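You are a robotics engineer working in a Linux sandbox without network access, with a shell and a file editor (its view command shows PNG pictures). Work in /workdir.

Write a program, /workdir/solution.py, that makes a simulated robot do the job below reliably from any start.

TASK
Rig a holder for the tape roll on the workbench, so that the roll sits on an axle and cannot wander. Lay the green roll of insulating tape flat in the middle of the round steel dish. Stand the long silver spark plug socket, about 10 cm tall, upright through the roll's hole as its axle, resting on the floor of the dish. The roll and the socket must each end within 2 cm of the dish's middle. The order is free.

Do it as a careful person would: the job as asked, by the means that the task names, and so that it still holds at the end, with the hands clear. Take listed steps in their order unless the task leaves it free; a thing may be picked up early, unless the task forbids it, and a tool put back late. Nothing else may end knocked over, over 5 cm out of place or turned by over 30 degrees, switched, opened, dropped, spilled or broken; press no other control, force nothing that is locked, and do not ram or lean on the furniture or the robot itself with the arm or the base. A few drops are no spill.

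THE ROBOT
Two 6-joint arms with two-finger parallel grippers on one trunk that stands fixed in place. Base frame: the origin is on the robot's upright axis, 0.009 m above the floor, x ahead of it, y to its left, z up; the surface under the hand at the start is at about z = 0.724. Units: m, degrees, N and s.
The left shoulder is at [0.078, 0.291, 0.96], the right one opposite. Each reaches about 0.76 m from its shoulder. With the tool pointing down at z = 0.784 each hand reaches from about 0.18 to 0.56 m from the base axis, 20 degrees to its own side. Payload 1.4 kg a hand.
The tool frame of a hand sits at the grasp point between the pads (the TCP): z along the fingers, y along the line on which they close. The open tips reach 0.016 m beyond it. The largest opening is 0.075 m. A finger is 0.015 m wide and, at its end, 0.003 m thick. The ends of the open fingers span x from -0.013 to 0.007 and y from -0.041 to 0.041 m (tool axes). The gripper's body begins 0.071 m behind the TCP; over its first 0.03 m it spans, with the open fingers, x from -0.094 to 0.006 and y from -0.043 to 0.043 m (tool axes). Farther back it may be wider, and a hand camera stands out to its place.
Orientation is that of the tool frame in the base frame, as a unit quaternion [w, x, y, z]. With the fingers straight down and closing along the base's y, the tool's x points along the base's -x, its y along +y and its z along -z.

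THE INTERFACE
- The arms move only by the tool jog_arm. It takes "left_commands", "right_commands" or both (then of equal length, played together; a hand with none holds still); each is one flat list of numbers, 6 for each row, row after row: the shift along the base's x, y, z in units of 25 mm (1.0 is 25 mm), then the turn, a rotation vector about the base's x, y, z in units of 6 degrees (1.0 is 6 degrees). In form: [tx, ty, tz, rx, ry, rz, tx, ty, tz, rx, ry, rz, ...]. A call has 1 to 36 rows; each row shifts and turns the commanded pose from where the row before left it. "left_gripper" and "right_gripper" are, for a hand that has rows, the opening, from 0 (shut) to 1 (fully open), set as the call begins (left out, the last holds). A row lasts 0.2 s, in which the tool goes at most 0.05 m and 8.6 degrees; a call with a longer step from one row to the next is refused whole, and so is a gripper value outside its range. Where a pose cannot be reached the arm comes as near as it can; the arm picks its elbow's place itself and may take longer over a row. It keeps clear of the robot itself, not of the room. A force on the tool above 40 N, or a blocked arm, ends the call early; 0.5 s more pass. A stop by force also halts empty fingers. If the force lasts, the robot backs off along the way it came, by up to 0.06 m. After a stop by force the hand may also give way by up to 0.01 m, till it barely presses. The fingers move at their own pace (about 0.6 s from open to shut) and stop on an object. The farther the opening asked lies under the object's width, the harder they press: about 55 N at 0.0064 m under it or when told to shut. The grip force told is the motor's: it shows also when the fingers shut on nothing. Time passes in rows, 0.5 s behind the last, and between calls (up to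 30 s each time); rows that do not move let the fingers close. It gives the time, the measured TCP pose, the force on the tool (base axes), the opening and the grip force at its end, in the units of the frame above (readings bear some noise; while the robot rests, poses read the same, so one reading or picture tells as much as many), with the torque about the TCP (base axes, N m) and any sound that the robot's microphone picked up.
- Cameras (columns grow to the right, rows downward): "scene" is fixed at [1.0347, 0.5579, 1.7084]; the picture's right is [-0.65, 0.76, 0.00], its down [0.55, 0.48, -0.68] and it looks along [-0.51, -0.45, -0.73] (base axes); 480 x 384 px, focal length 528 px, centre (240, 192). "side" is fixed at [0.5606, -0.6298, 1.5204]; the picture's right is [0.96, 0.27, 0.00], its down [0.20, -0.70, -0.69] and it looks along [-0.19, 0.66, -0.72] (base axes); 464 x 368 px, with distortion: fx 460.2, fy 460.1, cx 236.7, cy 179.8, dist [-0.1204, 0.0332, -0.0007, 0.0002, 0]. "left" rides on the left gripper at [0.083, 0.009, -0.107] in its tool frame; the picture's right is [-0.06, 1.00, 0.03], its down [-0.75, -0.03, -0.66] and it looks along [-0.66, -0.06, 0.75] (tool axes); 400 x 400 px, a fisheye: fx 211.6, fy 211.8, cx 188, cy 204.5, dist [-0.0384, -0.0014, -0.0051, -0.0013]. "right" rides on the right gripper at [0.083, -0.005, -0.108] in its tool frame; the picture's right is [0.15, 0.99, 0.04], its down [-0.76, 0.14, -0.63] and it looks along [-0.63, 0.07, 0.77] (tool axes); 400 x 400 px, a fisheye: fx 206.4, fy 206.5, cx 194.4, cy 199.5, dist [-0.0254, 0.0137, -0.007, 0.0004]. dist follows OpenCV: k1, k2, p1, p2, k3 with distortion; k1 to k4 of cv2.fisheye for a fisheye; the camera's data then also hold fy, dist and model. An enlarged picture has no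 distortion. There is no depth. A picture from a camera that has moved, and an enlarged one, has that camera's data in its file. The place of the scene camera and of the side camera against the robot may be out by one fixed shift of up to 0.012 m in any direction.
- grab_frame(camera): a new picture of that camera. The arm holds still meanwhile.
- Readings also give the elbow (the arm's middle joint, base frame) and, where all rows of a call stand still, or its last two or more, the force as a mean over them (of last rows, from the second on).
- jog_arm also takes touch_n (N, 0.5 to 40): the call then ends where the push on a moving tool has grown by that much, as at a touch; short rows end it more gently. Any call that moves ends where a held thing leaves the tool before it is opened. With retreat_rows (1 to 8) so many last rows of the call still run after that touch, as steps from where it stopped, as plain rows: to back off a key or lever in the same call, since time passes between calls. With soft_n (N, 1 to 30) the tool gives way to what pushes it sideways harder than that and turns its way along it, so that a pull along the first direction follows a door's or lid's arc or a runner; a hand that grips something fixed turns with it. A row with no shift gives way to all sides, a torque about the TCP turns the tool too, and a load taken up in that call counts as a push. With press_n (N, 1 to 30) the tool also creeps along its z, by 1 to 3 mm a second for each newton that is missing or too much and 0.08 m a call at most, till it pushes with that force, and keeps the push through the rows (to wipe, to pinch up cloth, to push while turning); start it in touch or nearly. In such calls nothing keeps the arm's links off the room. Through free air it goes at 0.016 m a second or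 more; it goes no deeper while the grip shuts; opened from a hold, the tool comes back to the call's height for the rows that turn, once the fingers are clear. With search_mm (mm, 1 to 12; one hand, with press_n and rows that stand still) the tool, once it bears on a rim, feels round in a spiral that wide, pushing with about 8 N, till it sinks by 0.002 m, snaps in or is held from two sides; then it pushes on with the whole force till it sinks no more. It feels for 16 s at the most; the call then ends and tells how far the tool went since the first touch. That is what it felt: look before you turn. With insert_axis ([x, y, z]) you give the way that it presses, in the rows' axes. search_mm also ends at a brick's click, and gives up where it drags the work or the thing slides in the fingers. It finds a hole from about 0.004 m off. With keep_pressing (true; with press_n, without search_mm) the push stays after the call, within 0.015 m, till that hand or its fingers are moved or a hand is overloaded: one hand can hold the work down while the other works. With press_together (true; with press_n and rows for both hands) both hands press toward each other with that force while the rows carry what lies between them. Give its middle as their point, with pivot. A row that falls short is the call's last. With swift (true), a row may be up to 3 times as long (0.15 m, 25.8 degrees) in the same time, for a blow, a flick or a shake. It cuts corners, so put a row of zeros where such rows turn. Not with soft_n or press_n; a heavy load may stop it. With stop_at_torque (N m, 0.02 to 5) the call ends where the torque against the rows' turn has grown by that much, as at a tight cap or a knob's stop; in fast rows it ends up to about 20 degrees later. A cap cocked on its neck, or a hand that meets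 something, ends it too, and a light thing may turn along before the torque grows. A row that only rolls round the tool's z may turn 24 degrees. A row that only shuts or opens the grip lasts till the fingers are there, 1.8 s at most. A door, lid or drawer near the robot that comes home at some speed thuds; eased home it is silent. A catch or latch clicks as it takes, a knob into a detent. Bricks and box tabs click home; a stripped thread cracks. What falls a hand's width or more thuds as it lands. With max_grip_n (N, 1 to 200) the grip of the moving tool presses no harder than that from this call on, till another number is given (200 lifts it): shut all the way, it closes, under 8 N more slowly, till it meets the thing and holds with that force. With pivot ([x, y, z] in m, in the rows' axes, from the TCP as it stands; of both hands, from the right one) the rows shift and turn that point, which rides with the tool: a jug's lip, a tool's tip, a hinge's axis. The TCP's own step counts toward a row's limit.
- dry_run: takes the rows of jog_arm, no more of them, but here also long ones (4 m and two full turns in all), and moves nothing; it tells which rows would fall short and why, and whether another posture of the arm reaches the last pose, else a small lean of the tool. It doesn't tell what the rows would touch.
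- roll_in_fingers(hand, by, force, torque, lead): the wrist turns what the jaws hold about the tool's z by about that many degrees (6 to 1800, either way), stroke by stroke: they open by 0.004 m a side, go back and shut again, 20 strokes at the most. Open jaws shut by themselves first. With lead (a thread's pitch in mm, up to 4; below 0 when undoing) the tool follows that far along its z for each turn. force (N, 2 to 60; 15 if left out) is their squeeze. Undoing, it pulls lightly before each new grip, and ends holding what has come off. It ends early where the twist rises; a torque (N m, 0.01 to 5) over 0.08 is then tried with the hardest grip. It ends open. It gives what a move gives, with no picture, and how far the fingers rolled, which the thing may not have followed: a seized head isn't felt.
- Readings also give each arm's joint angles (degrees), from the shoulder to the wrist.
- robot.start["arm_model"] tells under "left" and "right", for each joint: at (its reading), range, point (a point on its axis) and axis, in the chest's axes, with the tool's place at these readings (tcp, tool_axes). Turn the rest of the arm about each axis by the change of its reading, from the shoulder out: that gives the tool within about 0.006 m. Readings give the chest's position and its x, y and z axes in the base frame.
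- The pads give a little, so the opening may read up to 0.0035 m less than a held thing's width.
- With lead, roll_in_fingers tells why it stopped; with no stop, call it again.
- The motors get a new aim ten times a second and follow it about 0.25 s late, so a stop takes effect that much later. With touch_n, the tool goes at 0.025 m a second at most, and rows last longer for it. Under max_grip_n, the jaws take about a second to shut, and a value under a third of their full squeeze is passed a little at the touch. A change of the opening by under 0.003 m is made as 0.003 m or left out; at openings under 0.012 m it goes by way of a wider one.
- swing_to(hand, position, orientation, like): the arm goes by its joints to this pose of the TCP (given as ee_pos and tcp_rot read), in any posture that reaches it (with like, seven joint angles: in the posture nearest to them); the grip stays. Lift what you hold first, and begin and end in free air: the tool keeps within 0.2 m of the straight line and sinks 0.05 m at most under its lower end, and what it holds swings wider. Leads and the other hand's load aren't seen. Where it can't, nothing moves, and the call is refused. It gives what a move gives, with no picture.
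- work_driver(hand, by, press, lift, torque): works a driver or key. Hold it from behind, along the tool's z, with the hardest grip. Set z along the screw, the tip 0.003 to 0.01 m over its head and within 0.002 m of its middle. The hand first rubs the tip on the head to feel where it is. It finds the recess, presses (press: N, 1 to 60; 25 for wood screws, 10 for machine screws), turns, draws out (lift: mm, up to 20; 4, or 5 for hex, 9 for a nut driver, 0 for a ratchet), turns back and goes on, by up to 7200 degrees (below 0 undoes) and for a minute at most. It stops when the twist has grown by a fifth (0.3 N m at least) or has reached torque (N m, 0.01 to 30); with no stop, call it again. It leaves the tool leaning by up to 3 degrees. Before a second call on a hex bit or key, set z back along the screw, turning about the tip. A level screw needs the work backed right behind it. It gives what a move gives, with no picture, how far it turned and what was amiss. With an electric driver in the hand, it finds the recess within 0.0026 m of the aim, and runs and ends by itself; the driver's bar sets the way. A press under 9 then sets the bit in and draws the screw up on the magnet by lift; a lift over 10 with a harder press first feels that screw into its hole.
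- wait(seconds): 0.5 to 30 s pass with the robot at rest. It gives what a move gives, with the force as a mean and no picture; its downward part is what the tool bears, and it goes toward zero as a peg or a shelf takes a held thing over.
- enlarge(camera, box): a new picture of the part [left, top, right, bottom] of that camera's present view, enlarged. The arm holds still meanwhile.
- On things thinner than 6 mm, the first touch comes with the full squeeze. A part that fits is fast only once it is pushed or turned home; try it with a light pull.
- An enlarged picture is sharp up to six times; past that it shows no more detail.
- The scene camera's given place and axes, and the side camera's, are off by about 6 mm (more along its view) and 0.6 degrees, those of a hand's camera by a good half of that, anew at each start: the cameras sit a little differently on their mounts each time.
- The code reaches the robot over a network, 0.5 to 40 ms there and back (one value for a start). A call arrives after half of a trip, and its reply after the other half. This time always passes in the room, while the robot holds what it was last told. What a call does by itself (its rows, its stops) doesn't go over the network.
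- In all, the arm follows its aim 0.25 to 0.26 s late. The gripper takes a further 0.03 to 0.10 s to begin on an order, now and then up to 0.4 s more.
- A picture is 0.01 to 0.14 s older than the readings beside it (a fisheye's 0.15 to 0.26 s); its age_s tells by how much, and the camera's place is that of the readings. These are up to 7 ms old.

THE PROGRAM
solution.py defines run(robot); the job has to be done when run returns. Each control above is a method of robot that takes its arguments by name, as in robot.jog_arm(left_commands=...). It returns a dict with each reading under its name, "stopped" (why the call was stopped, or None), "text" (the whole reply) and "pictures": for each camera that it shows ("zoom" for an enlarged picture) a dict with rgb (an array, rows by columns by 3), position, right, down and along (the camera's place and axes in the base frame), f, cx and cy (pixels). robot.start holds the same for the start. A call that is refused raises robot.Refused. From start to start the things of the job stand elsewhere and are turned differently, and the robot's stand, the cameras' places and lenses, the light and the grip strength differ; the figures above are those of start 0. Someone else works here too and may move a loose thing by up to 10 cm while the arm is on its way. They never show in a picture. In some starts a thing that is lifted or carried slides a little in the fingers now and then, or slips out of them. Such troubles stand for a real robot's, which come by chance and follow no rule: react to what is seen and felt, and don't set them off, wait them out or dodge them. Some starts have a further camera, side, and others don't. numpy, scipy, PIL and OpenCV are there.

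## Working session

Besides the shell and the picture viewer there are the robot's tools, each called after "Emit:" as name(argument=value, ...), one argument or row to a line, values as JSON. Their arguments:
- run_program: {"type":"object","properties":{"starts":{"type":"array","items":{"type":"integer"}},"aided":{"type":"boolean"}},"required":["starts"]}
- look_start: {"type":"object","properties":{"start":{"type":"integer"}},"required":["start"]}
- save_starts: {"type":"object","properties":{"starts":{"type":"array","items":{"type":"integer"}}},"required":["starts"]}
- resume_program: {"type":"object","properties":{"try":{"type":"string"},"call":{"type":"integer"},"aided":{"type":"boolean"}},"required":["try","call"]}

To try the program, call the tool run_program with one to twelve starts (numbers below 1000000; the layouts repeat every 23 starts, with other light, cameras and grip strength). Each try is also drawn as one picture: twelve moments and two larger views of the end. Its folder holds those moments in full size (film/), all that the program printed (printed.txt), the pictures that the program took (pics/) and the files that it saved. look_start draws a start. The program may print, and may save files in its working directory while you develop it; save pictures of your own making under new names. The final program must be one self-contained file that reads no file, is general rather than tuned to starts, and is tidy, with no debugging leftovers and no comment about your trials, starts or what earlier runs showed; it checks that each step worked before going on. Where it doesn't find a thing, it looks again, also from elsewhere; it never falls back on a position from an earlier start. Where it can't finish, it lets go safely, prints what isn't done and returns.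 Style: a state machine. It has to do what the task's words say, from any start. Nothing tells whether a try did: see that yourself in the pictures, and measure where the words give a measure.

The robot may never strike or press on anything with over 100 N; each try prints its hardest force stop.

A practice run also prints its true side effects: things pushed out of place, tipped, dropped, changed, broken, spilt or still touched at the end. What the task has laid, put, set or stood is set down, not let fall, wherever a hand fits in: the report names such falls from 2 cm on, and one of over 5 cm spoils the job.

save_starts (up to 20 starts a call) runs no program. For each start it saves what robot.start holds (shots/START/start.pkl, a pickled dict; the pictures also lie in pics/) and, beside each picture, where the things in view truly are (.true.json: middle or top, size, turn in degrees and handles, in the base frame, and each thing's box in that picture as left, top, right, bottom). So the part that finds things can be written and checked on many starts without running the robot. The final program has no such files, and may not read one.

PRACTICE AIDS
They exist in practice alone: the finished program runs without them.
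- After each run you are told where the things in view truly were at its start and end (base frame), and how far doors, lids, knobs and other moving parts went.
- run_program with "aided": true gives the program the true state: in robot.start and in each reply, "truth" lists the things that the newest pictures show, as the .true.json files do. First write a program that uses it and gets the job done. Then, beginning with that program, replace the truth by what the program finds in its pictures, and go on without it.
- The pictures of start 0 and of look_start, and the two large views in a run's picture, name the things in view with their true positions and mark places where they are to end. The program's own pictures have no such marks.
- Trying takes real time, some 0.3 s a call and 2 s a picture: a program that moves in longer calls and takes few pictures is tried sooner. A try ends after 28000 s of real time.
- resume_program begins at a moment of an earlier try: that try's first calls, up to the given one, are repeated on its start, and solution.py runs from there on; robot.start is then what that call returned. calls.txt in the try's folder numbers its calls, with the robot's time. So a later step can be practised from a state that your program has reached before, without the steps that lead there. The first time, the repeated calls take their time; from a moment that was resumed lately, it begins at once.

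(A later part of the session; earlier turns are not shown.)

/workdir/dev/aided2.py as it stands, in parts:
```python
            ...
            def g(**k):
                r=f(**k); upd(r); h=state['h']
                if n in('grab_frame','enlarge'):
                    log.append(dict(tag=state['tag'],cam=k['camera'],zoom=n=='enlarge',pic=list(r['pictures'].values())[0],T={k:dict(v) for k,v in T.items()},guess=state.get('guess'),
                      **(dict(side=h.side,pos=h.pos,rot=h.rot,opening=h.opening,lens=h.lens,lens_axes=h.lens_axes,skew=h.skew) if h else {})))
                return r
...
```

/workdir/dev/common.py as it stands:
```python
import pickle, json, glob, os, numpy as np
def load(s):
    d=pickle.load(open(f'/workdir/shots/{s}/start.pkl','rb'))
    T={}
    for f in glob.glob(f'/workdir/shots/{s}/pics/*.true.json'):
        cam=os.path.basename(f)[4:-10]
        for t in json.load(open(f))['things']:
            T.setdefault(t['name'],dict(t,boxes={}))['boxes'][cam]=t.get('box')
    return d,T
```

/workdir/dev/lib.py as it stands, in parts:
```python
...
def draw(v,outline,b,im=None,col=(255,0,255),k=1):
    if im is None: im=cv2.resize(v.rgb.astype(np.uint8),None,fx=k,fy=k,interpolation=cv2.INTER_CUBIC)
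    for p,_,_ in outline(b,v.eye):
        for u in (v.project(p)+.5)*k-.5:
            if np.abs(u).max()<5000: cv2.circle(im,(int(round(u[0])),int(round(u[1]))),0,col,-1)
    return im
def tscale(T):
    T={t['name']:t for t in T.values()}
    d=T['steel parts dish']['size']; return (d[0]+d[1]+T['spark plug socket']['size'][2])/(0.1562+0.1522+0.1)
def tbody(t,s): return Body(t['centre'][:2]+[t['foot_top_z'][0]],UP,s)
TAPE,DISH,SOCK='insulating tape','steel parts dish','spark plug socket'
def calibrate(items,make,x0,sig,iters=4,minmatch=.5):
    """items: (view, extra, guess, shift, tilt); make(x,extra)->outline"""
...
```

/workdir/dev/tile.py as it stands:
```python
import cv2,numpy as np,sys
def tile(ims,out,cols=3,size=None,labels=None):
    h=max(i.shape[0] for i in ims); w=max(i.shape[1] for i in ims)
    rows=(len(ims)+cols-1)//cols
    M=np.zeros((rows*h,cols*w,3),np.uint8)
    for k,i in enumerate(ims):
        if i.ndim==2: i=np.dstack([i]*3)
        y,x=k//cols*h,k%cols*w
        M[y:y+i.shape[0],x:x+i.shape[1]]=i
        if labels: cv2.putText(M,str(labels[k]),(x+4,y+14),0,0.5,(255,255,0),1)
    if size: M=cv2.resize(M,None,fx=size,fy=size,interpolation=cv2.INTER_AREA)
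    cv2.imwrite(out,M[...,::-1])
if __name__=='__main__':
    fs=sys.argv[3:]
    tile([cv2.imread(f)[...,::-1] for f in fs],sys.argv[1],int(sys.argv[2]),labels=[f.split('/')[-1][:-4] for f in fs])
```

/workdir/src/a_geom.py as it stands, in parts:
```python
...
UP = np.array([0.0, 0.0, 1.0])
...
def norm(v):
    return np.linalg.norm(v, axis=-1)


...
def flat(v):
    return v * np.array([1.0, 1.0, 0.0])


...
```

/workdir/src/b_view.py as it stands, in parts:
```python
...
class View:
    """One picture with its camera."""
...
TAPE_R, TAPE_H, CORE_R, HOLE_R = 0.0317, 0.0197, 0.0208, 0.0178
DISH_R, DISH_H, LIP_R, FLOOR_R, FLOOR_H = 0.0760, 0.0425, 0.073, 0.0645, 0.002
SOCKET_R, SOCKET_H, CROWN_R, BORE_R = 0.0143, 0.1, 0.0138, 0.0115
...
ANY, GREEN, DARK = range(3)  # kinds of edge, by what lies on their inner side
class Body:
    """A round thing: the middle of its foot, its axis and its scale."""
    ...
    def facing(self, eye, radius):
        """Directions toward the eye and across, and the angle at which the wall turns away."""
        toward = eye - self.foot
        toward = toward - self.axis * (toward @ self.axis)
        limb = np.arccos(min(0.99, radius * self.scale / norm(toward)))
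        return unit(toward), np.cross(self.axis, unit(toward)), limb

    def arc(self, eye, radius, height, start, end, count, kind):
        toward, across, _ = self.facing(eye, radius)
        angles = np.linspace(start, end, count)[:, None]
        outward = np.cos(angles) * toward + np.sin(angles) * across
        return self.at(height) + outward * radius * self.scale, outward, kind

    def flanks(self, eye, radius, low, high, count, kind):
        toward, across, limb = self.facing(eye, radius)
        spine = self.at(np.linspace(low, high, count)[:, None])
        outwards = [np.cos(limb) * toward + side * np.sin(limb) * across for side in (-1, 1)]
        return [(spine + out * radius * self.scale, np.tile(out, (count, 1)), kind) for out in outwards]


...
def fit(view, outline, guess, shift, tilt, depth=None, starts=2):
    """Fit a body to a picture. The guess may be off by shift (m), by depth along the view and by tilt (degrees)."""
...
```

View /workdir/dev/t.png

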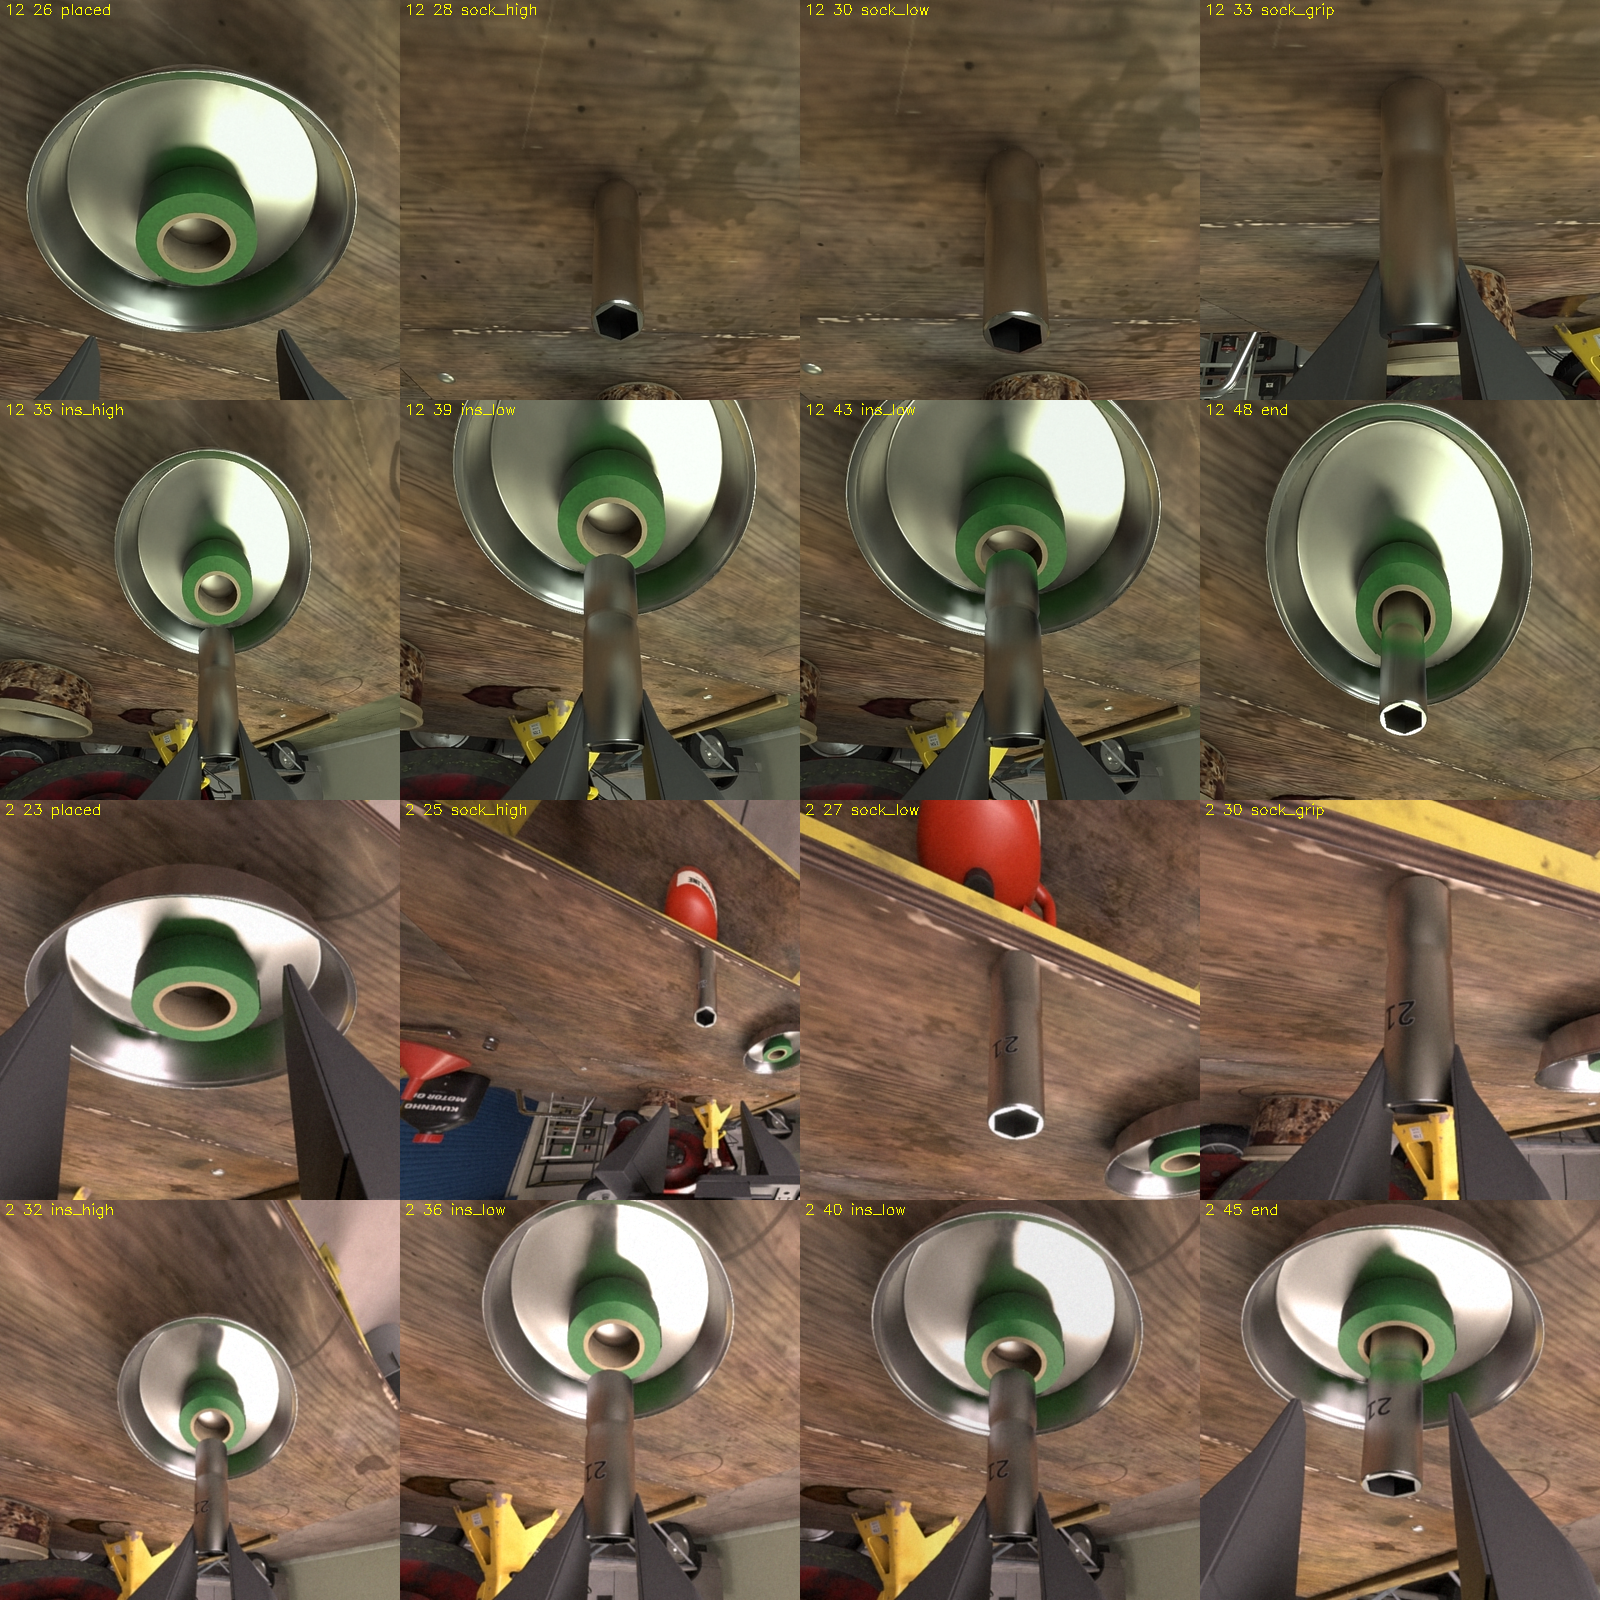

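```bash
cd /workdir && cat > dev/v2.py <<'E'
import sys; sys.path.insert(0,'/workdir/dev')
from lib import *
ims=[];lab=[]
for s in (12,2,0,9):
    st,log=pickle.load(open(f'/workdir/runs/009_start{s}/log.pkl','rb'))
    T=log[0]['T']; sc=tscale(T)
    print(s,sc,[ (np.array(T[n]['size'])/sc).round(4) for n in (TAPE,DISH,SOCK)])
    for i,l in enumerate(log):
        if l['tag'].startswith('survey'):
            k=l['tag'][7:]; o=dict(tape=tape_outline,dish=dish_outline,sock=socket_outline)[k]; n=dict(tape=TAPE,dish=DISH,sock=SOCK)[k]
            v=View(l['pic']); g=Body(l['guess'][1],UP,sc); t=tbody(T[n],sc)
            true=norm(flat(g.foot-t.foot))<.04
            b=fit(v,o,g,.005,.5,.01)
            print(s,i,l['cam'],k,true,round(l['guess'][0],2),round(b.match,2),b.matches.round(2),((b.foot-t.foot)*1000).round(0))
            if (true or k=='dish') and s in(12,2): ims.append(draw(v,o,b)[:400,:400]); lab.append(f"{s} {i} {b.match:.2f}")
tile(ims,'/workdir/dev/t.png',4,labels=lab)
E
python dev/v2.py
```

```text
12 1.0381978452497551 [array([0.0645, 0.0645, 0.0202]), array([0.156 , 0.1522, 0.0433]), array([0.0299, 0.0289, 0.1002])]
12 0 scene tape True 0.55 0.92 [0.92 0.88 0.97 0.94 0.68 0.96] [-3.  3.  6.]
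12 1 scene dish False 0.74 0.64 [0.63 0.91 0.39] [ 317. -229.   31.]
12 2 scene dish True 0.57 0.58 [0.74 0.45 0.45] [-3. -5.  8.]
12 3 scene sock True 0.44 0.46 [0.69 0.19 0.09 0.71 0.27 0.63] [-3.  1.  9.]
12 4 scene sock False 0.32 0.22 [0.31 0.12 0.06 0.27 0.42 0.18] [ 240. -797.   -4.]
12 5 scene sock False 0.23 0.35 [0.8  0.09 0.87 0.1  0.1  0.15] [-323.  -93.   10.]
12 6 side tape True 0.45 0.92 [0.96 0.97 0.94 0.87 0.29 0.94] [10. -7. 14.]
12 7 side dish True 0.73 0.6 [0.89 0.68 0.03] [ 15. -15.  20.]
12 8 side dish False 0.29 0.18 [0.21 0.21 0.08] [ 300. -428.   -1.]
12 9 side sock True 1.32 0.66 [0.79 0.75 0.3  0.76 0.17 0.77] [  8. -10.  11.]
12 10 side sock False 0.3 0.26 [0.14 0.32 0.04 0.77 0.37 0.14] [-370.   -7.   -9.]
12 11 side sock False 0.23 0.18 [0.21 0.09 0.16 0.39 0.11 0.19] [ 221. -453.    4.]
2 0.9329089128305583 [array([0.0643, 0.0643, 0.0193]), array([0.1565, 0.1522, 0.0439]), array([0.03  , 0.0289, 0.0997])]
2 0 scene tape True 0.42 0.89 [0.94 0.96 0.97 0.83 0.43 0.18] [12. -3. 20.]
2 1 scene dish True 0.55 0.53 [0.66 0.69 0.14] [3. 4. 8.]
2 2 scene dish False 0.21 0.2 [0.2  0.26 0.12] [-663.  199.    1.]
2 3 scene sock True 1.32 0.64 [0.67 0.67 0.84 0.04 0.29 0.92] [3. 6. 7.]
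2 4 scene sock False 0.45 0.39 [0.54 0.55 0.13 0.19 0.12 0.36] [-441.  843.   -4.]
2 5 scene sock False 0.28 0.24 [0.14 0.22 0.05 0.66 0.37 0.23] [-466.  625.    7.]
2 6 side tape True 0.51 0.92 [0.92 0.94 0.97 0.9  0.57 0.93] [20. -6.  8.]
2 7 side dish True 0.71 0.57 [0.78 0.67 0.09] [ 15. -11.  11.]
2 8 side dish False 0.24 0.15 [0.19 0.22 0.02] [-423. -340.  -12.]
2 9 side sock True 1.24 0.5 [0.79 0.22 0.28 0.38 0.35 0.71] [ 26. -12.  14.]
2 10 side sock False 0.23 0.07 [0.05 0.   0.   0.   0.   0.28] [ 460. -143.   -2.]
2 11 side sock False 0.2 0.2 [0.08 0.24 0.02 0.95 0.02 0.17] [-430.  250.   -2.]
0 0.9255631733594516 [array([0.0648, 0.0648, 0.0194]), array([0.1567, 0.1523, 0.0432]), array([0.0303, 0.0292, 0.0994])]
0 0 scene tape True 0.53 0.91 [0.9  0.92 0.95 0.92 0.64 0.93] [25. 13. 18.]
0 1 scene dish True 0.52 0.58 [0.76 0.78 0.05] [24. 11. 22.]
0 2 scene dish False 0.35 0.29 [0.34 0.1  0.39] [ 112. -285.   12.]
0 3 scene sock True 0.91 0.39 [0.31 0.44 0.03 0.44 0.19 0.65] [30. 15. 20.]
0 4 scene sock False 0.37 0.24 [0.24 0.29 0.01 0.36 0.53 0.07] [-113. -718.    8.]
0 5 scene sock False 0.36 0.18 [0.31 0.09 0.12 0.11 0.14 0.22] [586.  34.  -1.]
0 6 side tape True 0.49 0.91 [0.95 0.96 0.98 0.76 0.68 0.59] [ 6. -6.  5.]
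0 7 side dish True 0.62 0.6 [0.9  0.64 0.03] [  5. -10.   7.]
0 8 side dish False 0.31 0.19 [0.26 0.2  0.07] [-573.  444.   -6.]
0 9 side sock True 1.44 0.62 [0.83 0.79 0.39 0.09 0.24 0.7 ] [ 8. -7.  1.]
0 10 side sock False 0.36 0.39 [0.07 0.82 0.21 0.23 0.51 0.34] [-195.  725.    1.]
0 11 side sock False 0.32 0.36 [0.84 0.12 0.19 0.02 0.41 0.29] [-162.  703.   13.]
9 0.9867776689520079 [array([0.0649, 0.0649, 0.0203]), array([0.1561, 0.152 , 0.0436]), array([0.0304, 0.0294, 0.1003])]
9 0 scene tape True 0.55 0.86 [0.92 0.81 0.97 0.78 0.54 0.54] [ 18. -24.   5.]
9 1 scene dish True 0.7 0.49 [0.73 0.45 0.12] [ 11. -27.   6.]
9 2 scene dish False 0.14 0.15 [0.17 0.22 0.06] [-384.  -93.    1.]
9 3 scene sock True 1.43 0.66 [0.85 0.84 0.01 0.64 0.2  0.76] [ 16. -26.   0.]
9 4 scene sock False 0.37 0.17 [0.04 0.16 0.02 0.36 0.05 0.36] [-207.  310.    4.]
9 5 scene sock False 0.28 0.18 [0.04 0.31 0.52 0.04 0.04 0.18] [-253.  289.  -10.]
9 6 side tape True 0.58 0.95 [0.96 0.96 0.97 0.93 0.76 0.96] [17.  1. 12.]
9 7 side dish False 0.61 0.57 [0.55 0.73 0.44] [  86. -401.   56.]
9 8 side dish True 0.54 0.53 [0.79 0.49 0.13] [17.  0. 24.]
9 9 side sock True 0.8 0.48 [0.69 0.5  0.11 0.08 0.13 0.7 ] [11. -3.  2.]
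9 10 side sock False 0.4 0.13 [0.06 0.25 0.   0.16 0.   0.18] [ 507. -158.  -11.]
9 11 side sock False 0.31 0.27 [0.27 0.11 0.03 0.39 0.75 0.25] [-292. -854.    7.]
```

View /workdir/dev/t.png

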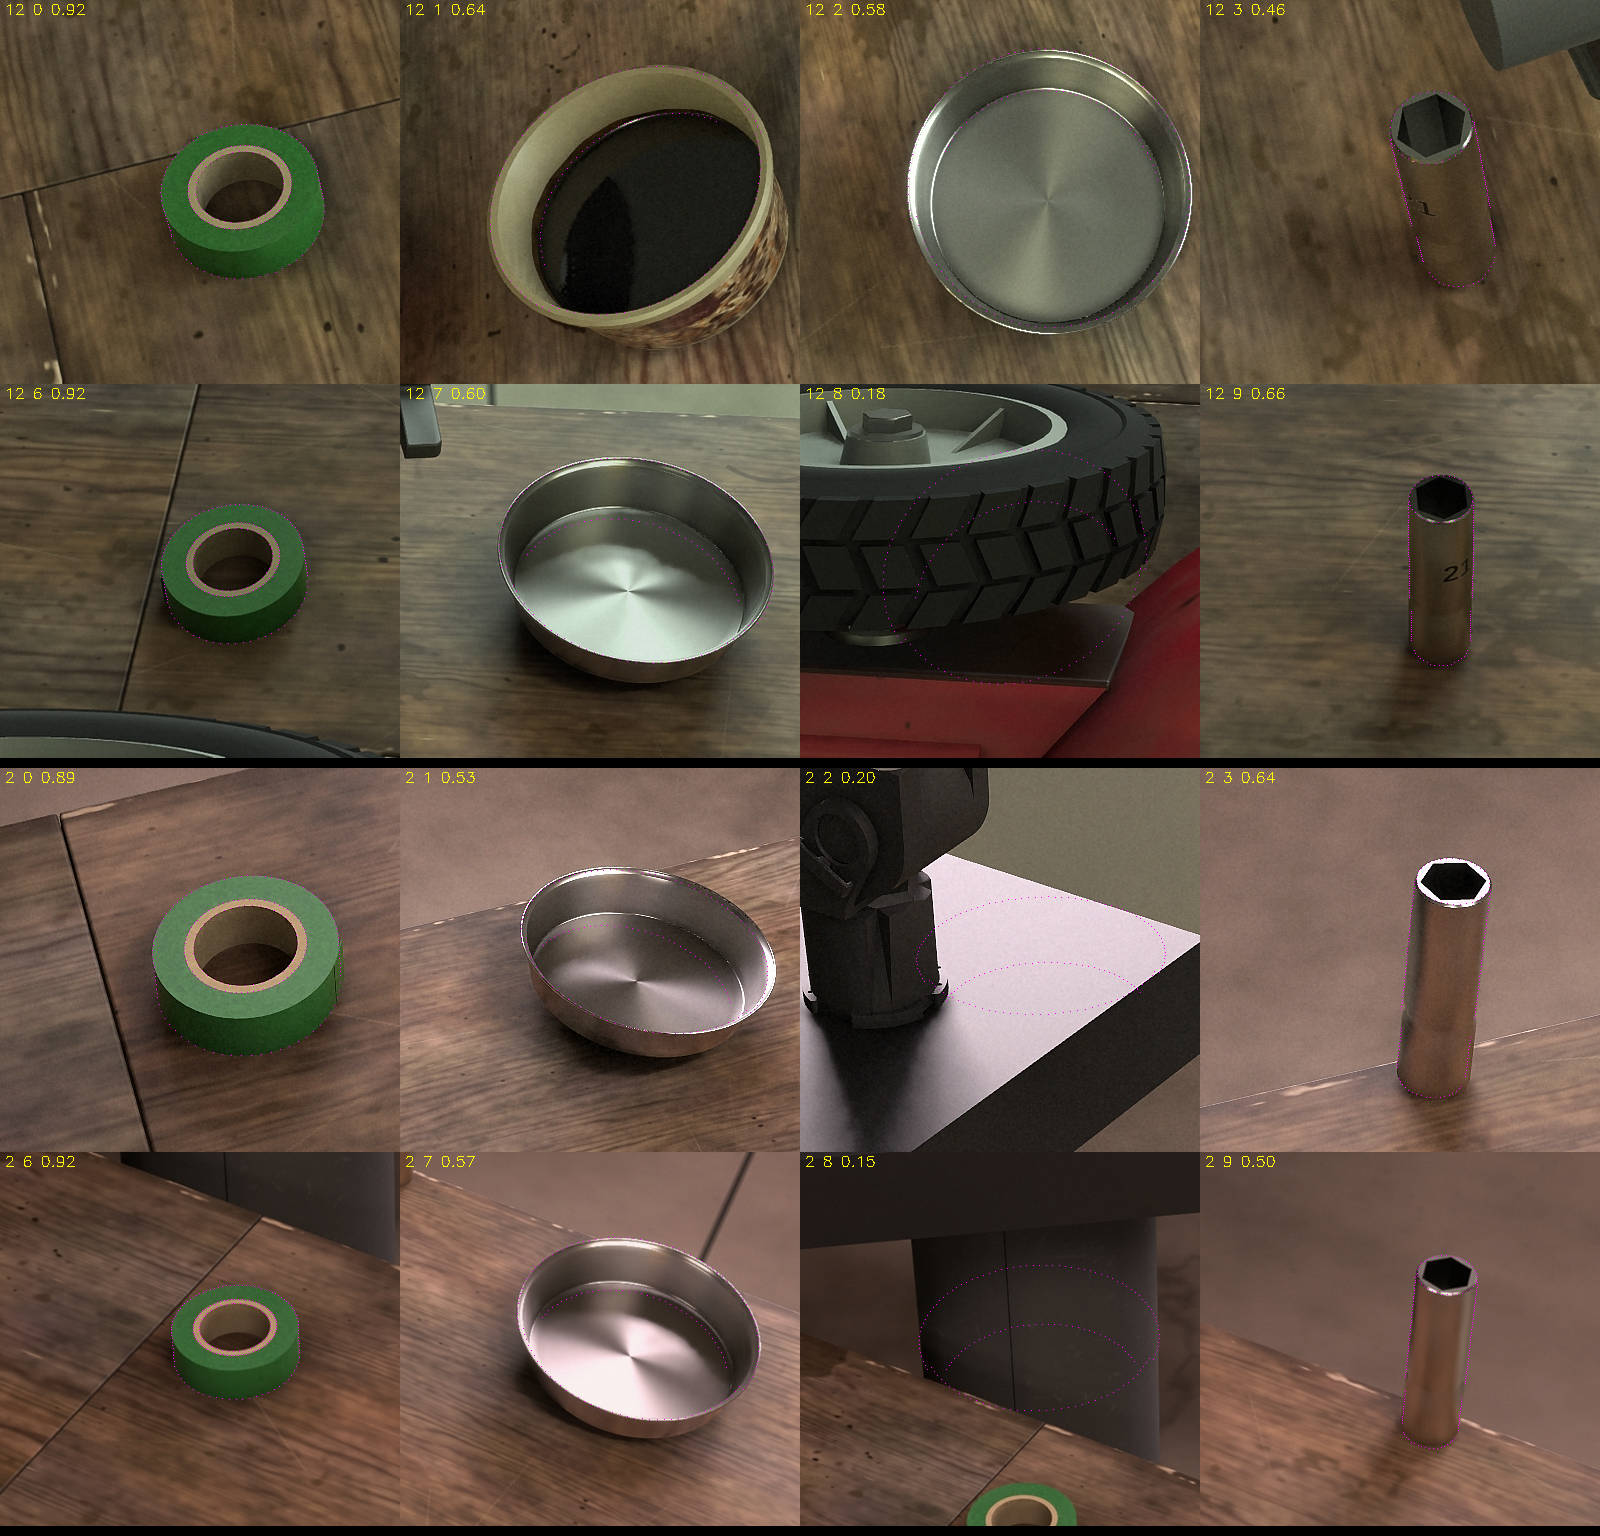

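```bash
cd /workdir && cat >> dev/lib.py <<'E'
def hview(l):
    v=View(l['pic'])
    if l['cam'] in('left','right'): v.eye,v.axes=l['pos']+l['rot']@l['lens'],l['lens_axes']@l['rot'].T
    return v
E
cat > dev/c1.py <<'E'
import sys; sys.path.insert(0,'/workdir/dev')
from lib import *
I=dict(tape=[],dish=[],sock=[])
for s in (12,2,0,9):
    st,log=pickle.load(open(f'/workdir/runs/009_start{s}/log.pkl','rb'))
    T=log[0]['T']; sc=tscale(T)
    for i,l in enumerate(log):
        if l['tag'].startswith('survey'):
            k=l['tag'][7:]; n=dict(tape=TAPE,dish=DISH,sock=SOCK)[k]; o=dict(tape=tape_outline,dish=dish_outline,sock=socket_outline)[k]
            v=View(l['pic']); g=Body(l['guess'][1],UP,sc); t=tbody(T[n],sc)
            if norm(flat(g.foot-t.foot))<.04:
                g=fit(v,o,g,.005,.5,.01); I[k].append((v,None,g,.02 if 0 else .006,.7))
def mk_dish(x,e):
    return lambda body,eye:[body.arc(eye, DISH_R, DISH_H, 1.2, 2 * np.pi - 1.2, 70, ANY),
            body.arc(eye, x[0], x[1], -1.2, 1.2, 40, ANY),
            body.arc(eye, x[2], x[3], 1.5, 2 * np.pi - 1.5, 50, ANY),
            body.arc(eye, x[4], x[5], -.8, .8, 30, ANY)]
x,B=calibrate(I['dish'],mk_dish,[.075,.0425,.0645,.012,.067,.010],.003,5,.4)
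for b in B: print(b.matches.round(2))
ims=[draw(it[0],mk_dish(x,0),b,k=2)[100:700,100:800] for it,b in zip(I['dish'],B)][:4]
def mk_sock(x,e):
    def o(body,eye):
        limb = body.facing(eye, SOCKET_R)[2]
        return [*body.flanks(eye, x[0], 0.04, SOCKET_H - 0.003, 40, ANY),
            *body.flanks(eye, x[1], 0.003, 0.022, 14, ANY),
            body.arc(eye, x[2], 0, -0.8 * limb, 0.8 * limb, 18, ANY),
            body.arc(eye, x[3], SOCKET_H, -3.05, 3.05, 36, ANY)]
    return o
x,B=calibrate(I['sock'],mk_sock,[.0143,.0143,.0135,.0138],.001,5,.35)
for b in B: print(b.matches.round(2))
ims+=[draw(it[0],mk_sock(x,0),b,k=2)[100:700,100:800] for it,b in zip(I['sock'],B)][2:4]
def mk_tape(x,e):
    def o(body,eye):
        limb = body.facing(eye, TAPE_R)[2]
        return [body.arc(eye, x[0], x[2], -3.1, 3.1, 70, -GREEN),
            body.arc(eye, x[1], x[2], -3.1, 3.1, 40, DARK),
            body.arc(eye, TAPE_R, x[2], limb, 2 * np.pi - limb, 50, GREEN),
            body.arc(eye, TAPE_R, 0, -limb, limb, 30, GREEN),
            *body.flanks(eye, TAPE_R, 0.002, TAPE_H - 0.002, 8, GREEN)]
    return o
x,B=calibrate(I['tape'],mk_tape,[CORE_R,HOLE_R,TAPE_H],.001,3)
tile(ims,'/workdir/dev/t.png',2)
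E
OMP_NUM_THREADS=1 python dev/c1.py
```

```text
0 8 8 [0.778  0.6358] [75.12 43.13 64.53 12.15 67.47 12.36]
1 8 8 [0.794  0.6549] [75.35 43.02 64.6  12.23 67.99 14.7 ]
2 8 8 [0.6881 0.6984] [75.73 43.63 64.71 12.25 67.97 15.42]
3 8 8 [0.6217 0.7188] [76.1  43.75 64.89 12.12 67.61 15.11]
4 8 8 [0.5879 0.7337] [76.15 43.33 64.88 12.13 66.88 14.02]
[0.79 0.75 0.73 0.14]
[0.83 0.92 0.65 0.8 ]
[0.81 0.81 0.68 0.8 ]
[0.74 0.87 0.57 0.76]
[0.71 0.72 0.73 0.65]
[0.9  0.77 0.66 0.69]
[0.78 0.77 0.82 0.33]
[0.82 0.83 0.77 0.22]
0 8 8 [0.5702 0.6169] [14.25 14.36 13.78 13.77]
1 8 8 [0.5571 0.6195] [14.25 14.37 13.91 13.76]
2 8 8 [0.5498 0.6209] [14.25 14.38 13.93 13.77]
3 8 8 [0.5497 0.6209] [14.25 14.38 13.95 13.77]
4 8 8 [0.5498 0.6211] [14.25 14.38 13.95 13.77]
[0.78 0.25 0.18 0.8  0.23 0.63]
[0.84 0.89 0.85 0.84 0.16 0.76]
[0.75 0.58 0.85 0.73 0.27 0.84]
[0.81 0.22 0.68 0.4  0.39 0.72]
[0.32 0.46 0.14 0.56 0.23 0.68]
[0.87 0.81 0.81 0.74 0.26 0.75]
[0.93 0.91 0.81 0.84 0.24 0.72]
[0.66 0.54 0.28 0.21 0.11 0.72]
0 8 8 [0.3412 0.9095] [20.91 17.65 19.52]
1 8 8 [0.2614 0.9329] [20.91 17.64 19.5 ]
2 8 8 [0.2611 0.9331] [20.91 17.64 19.49]
```

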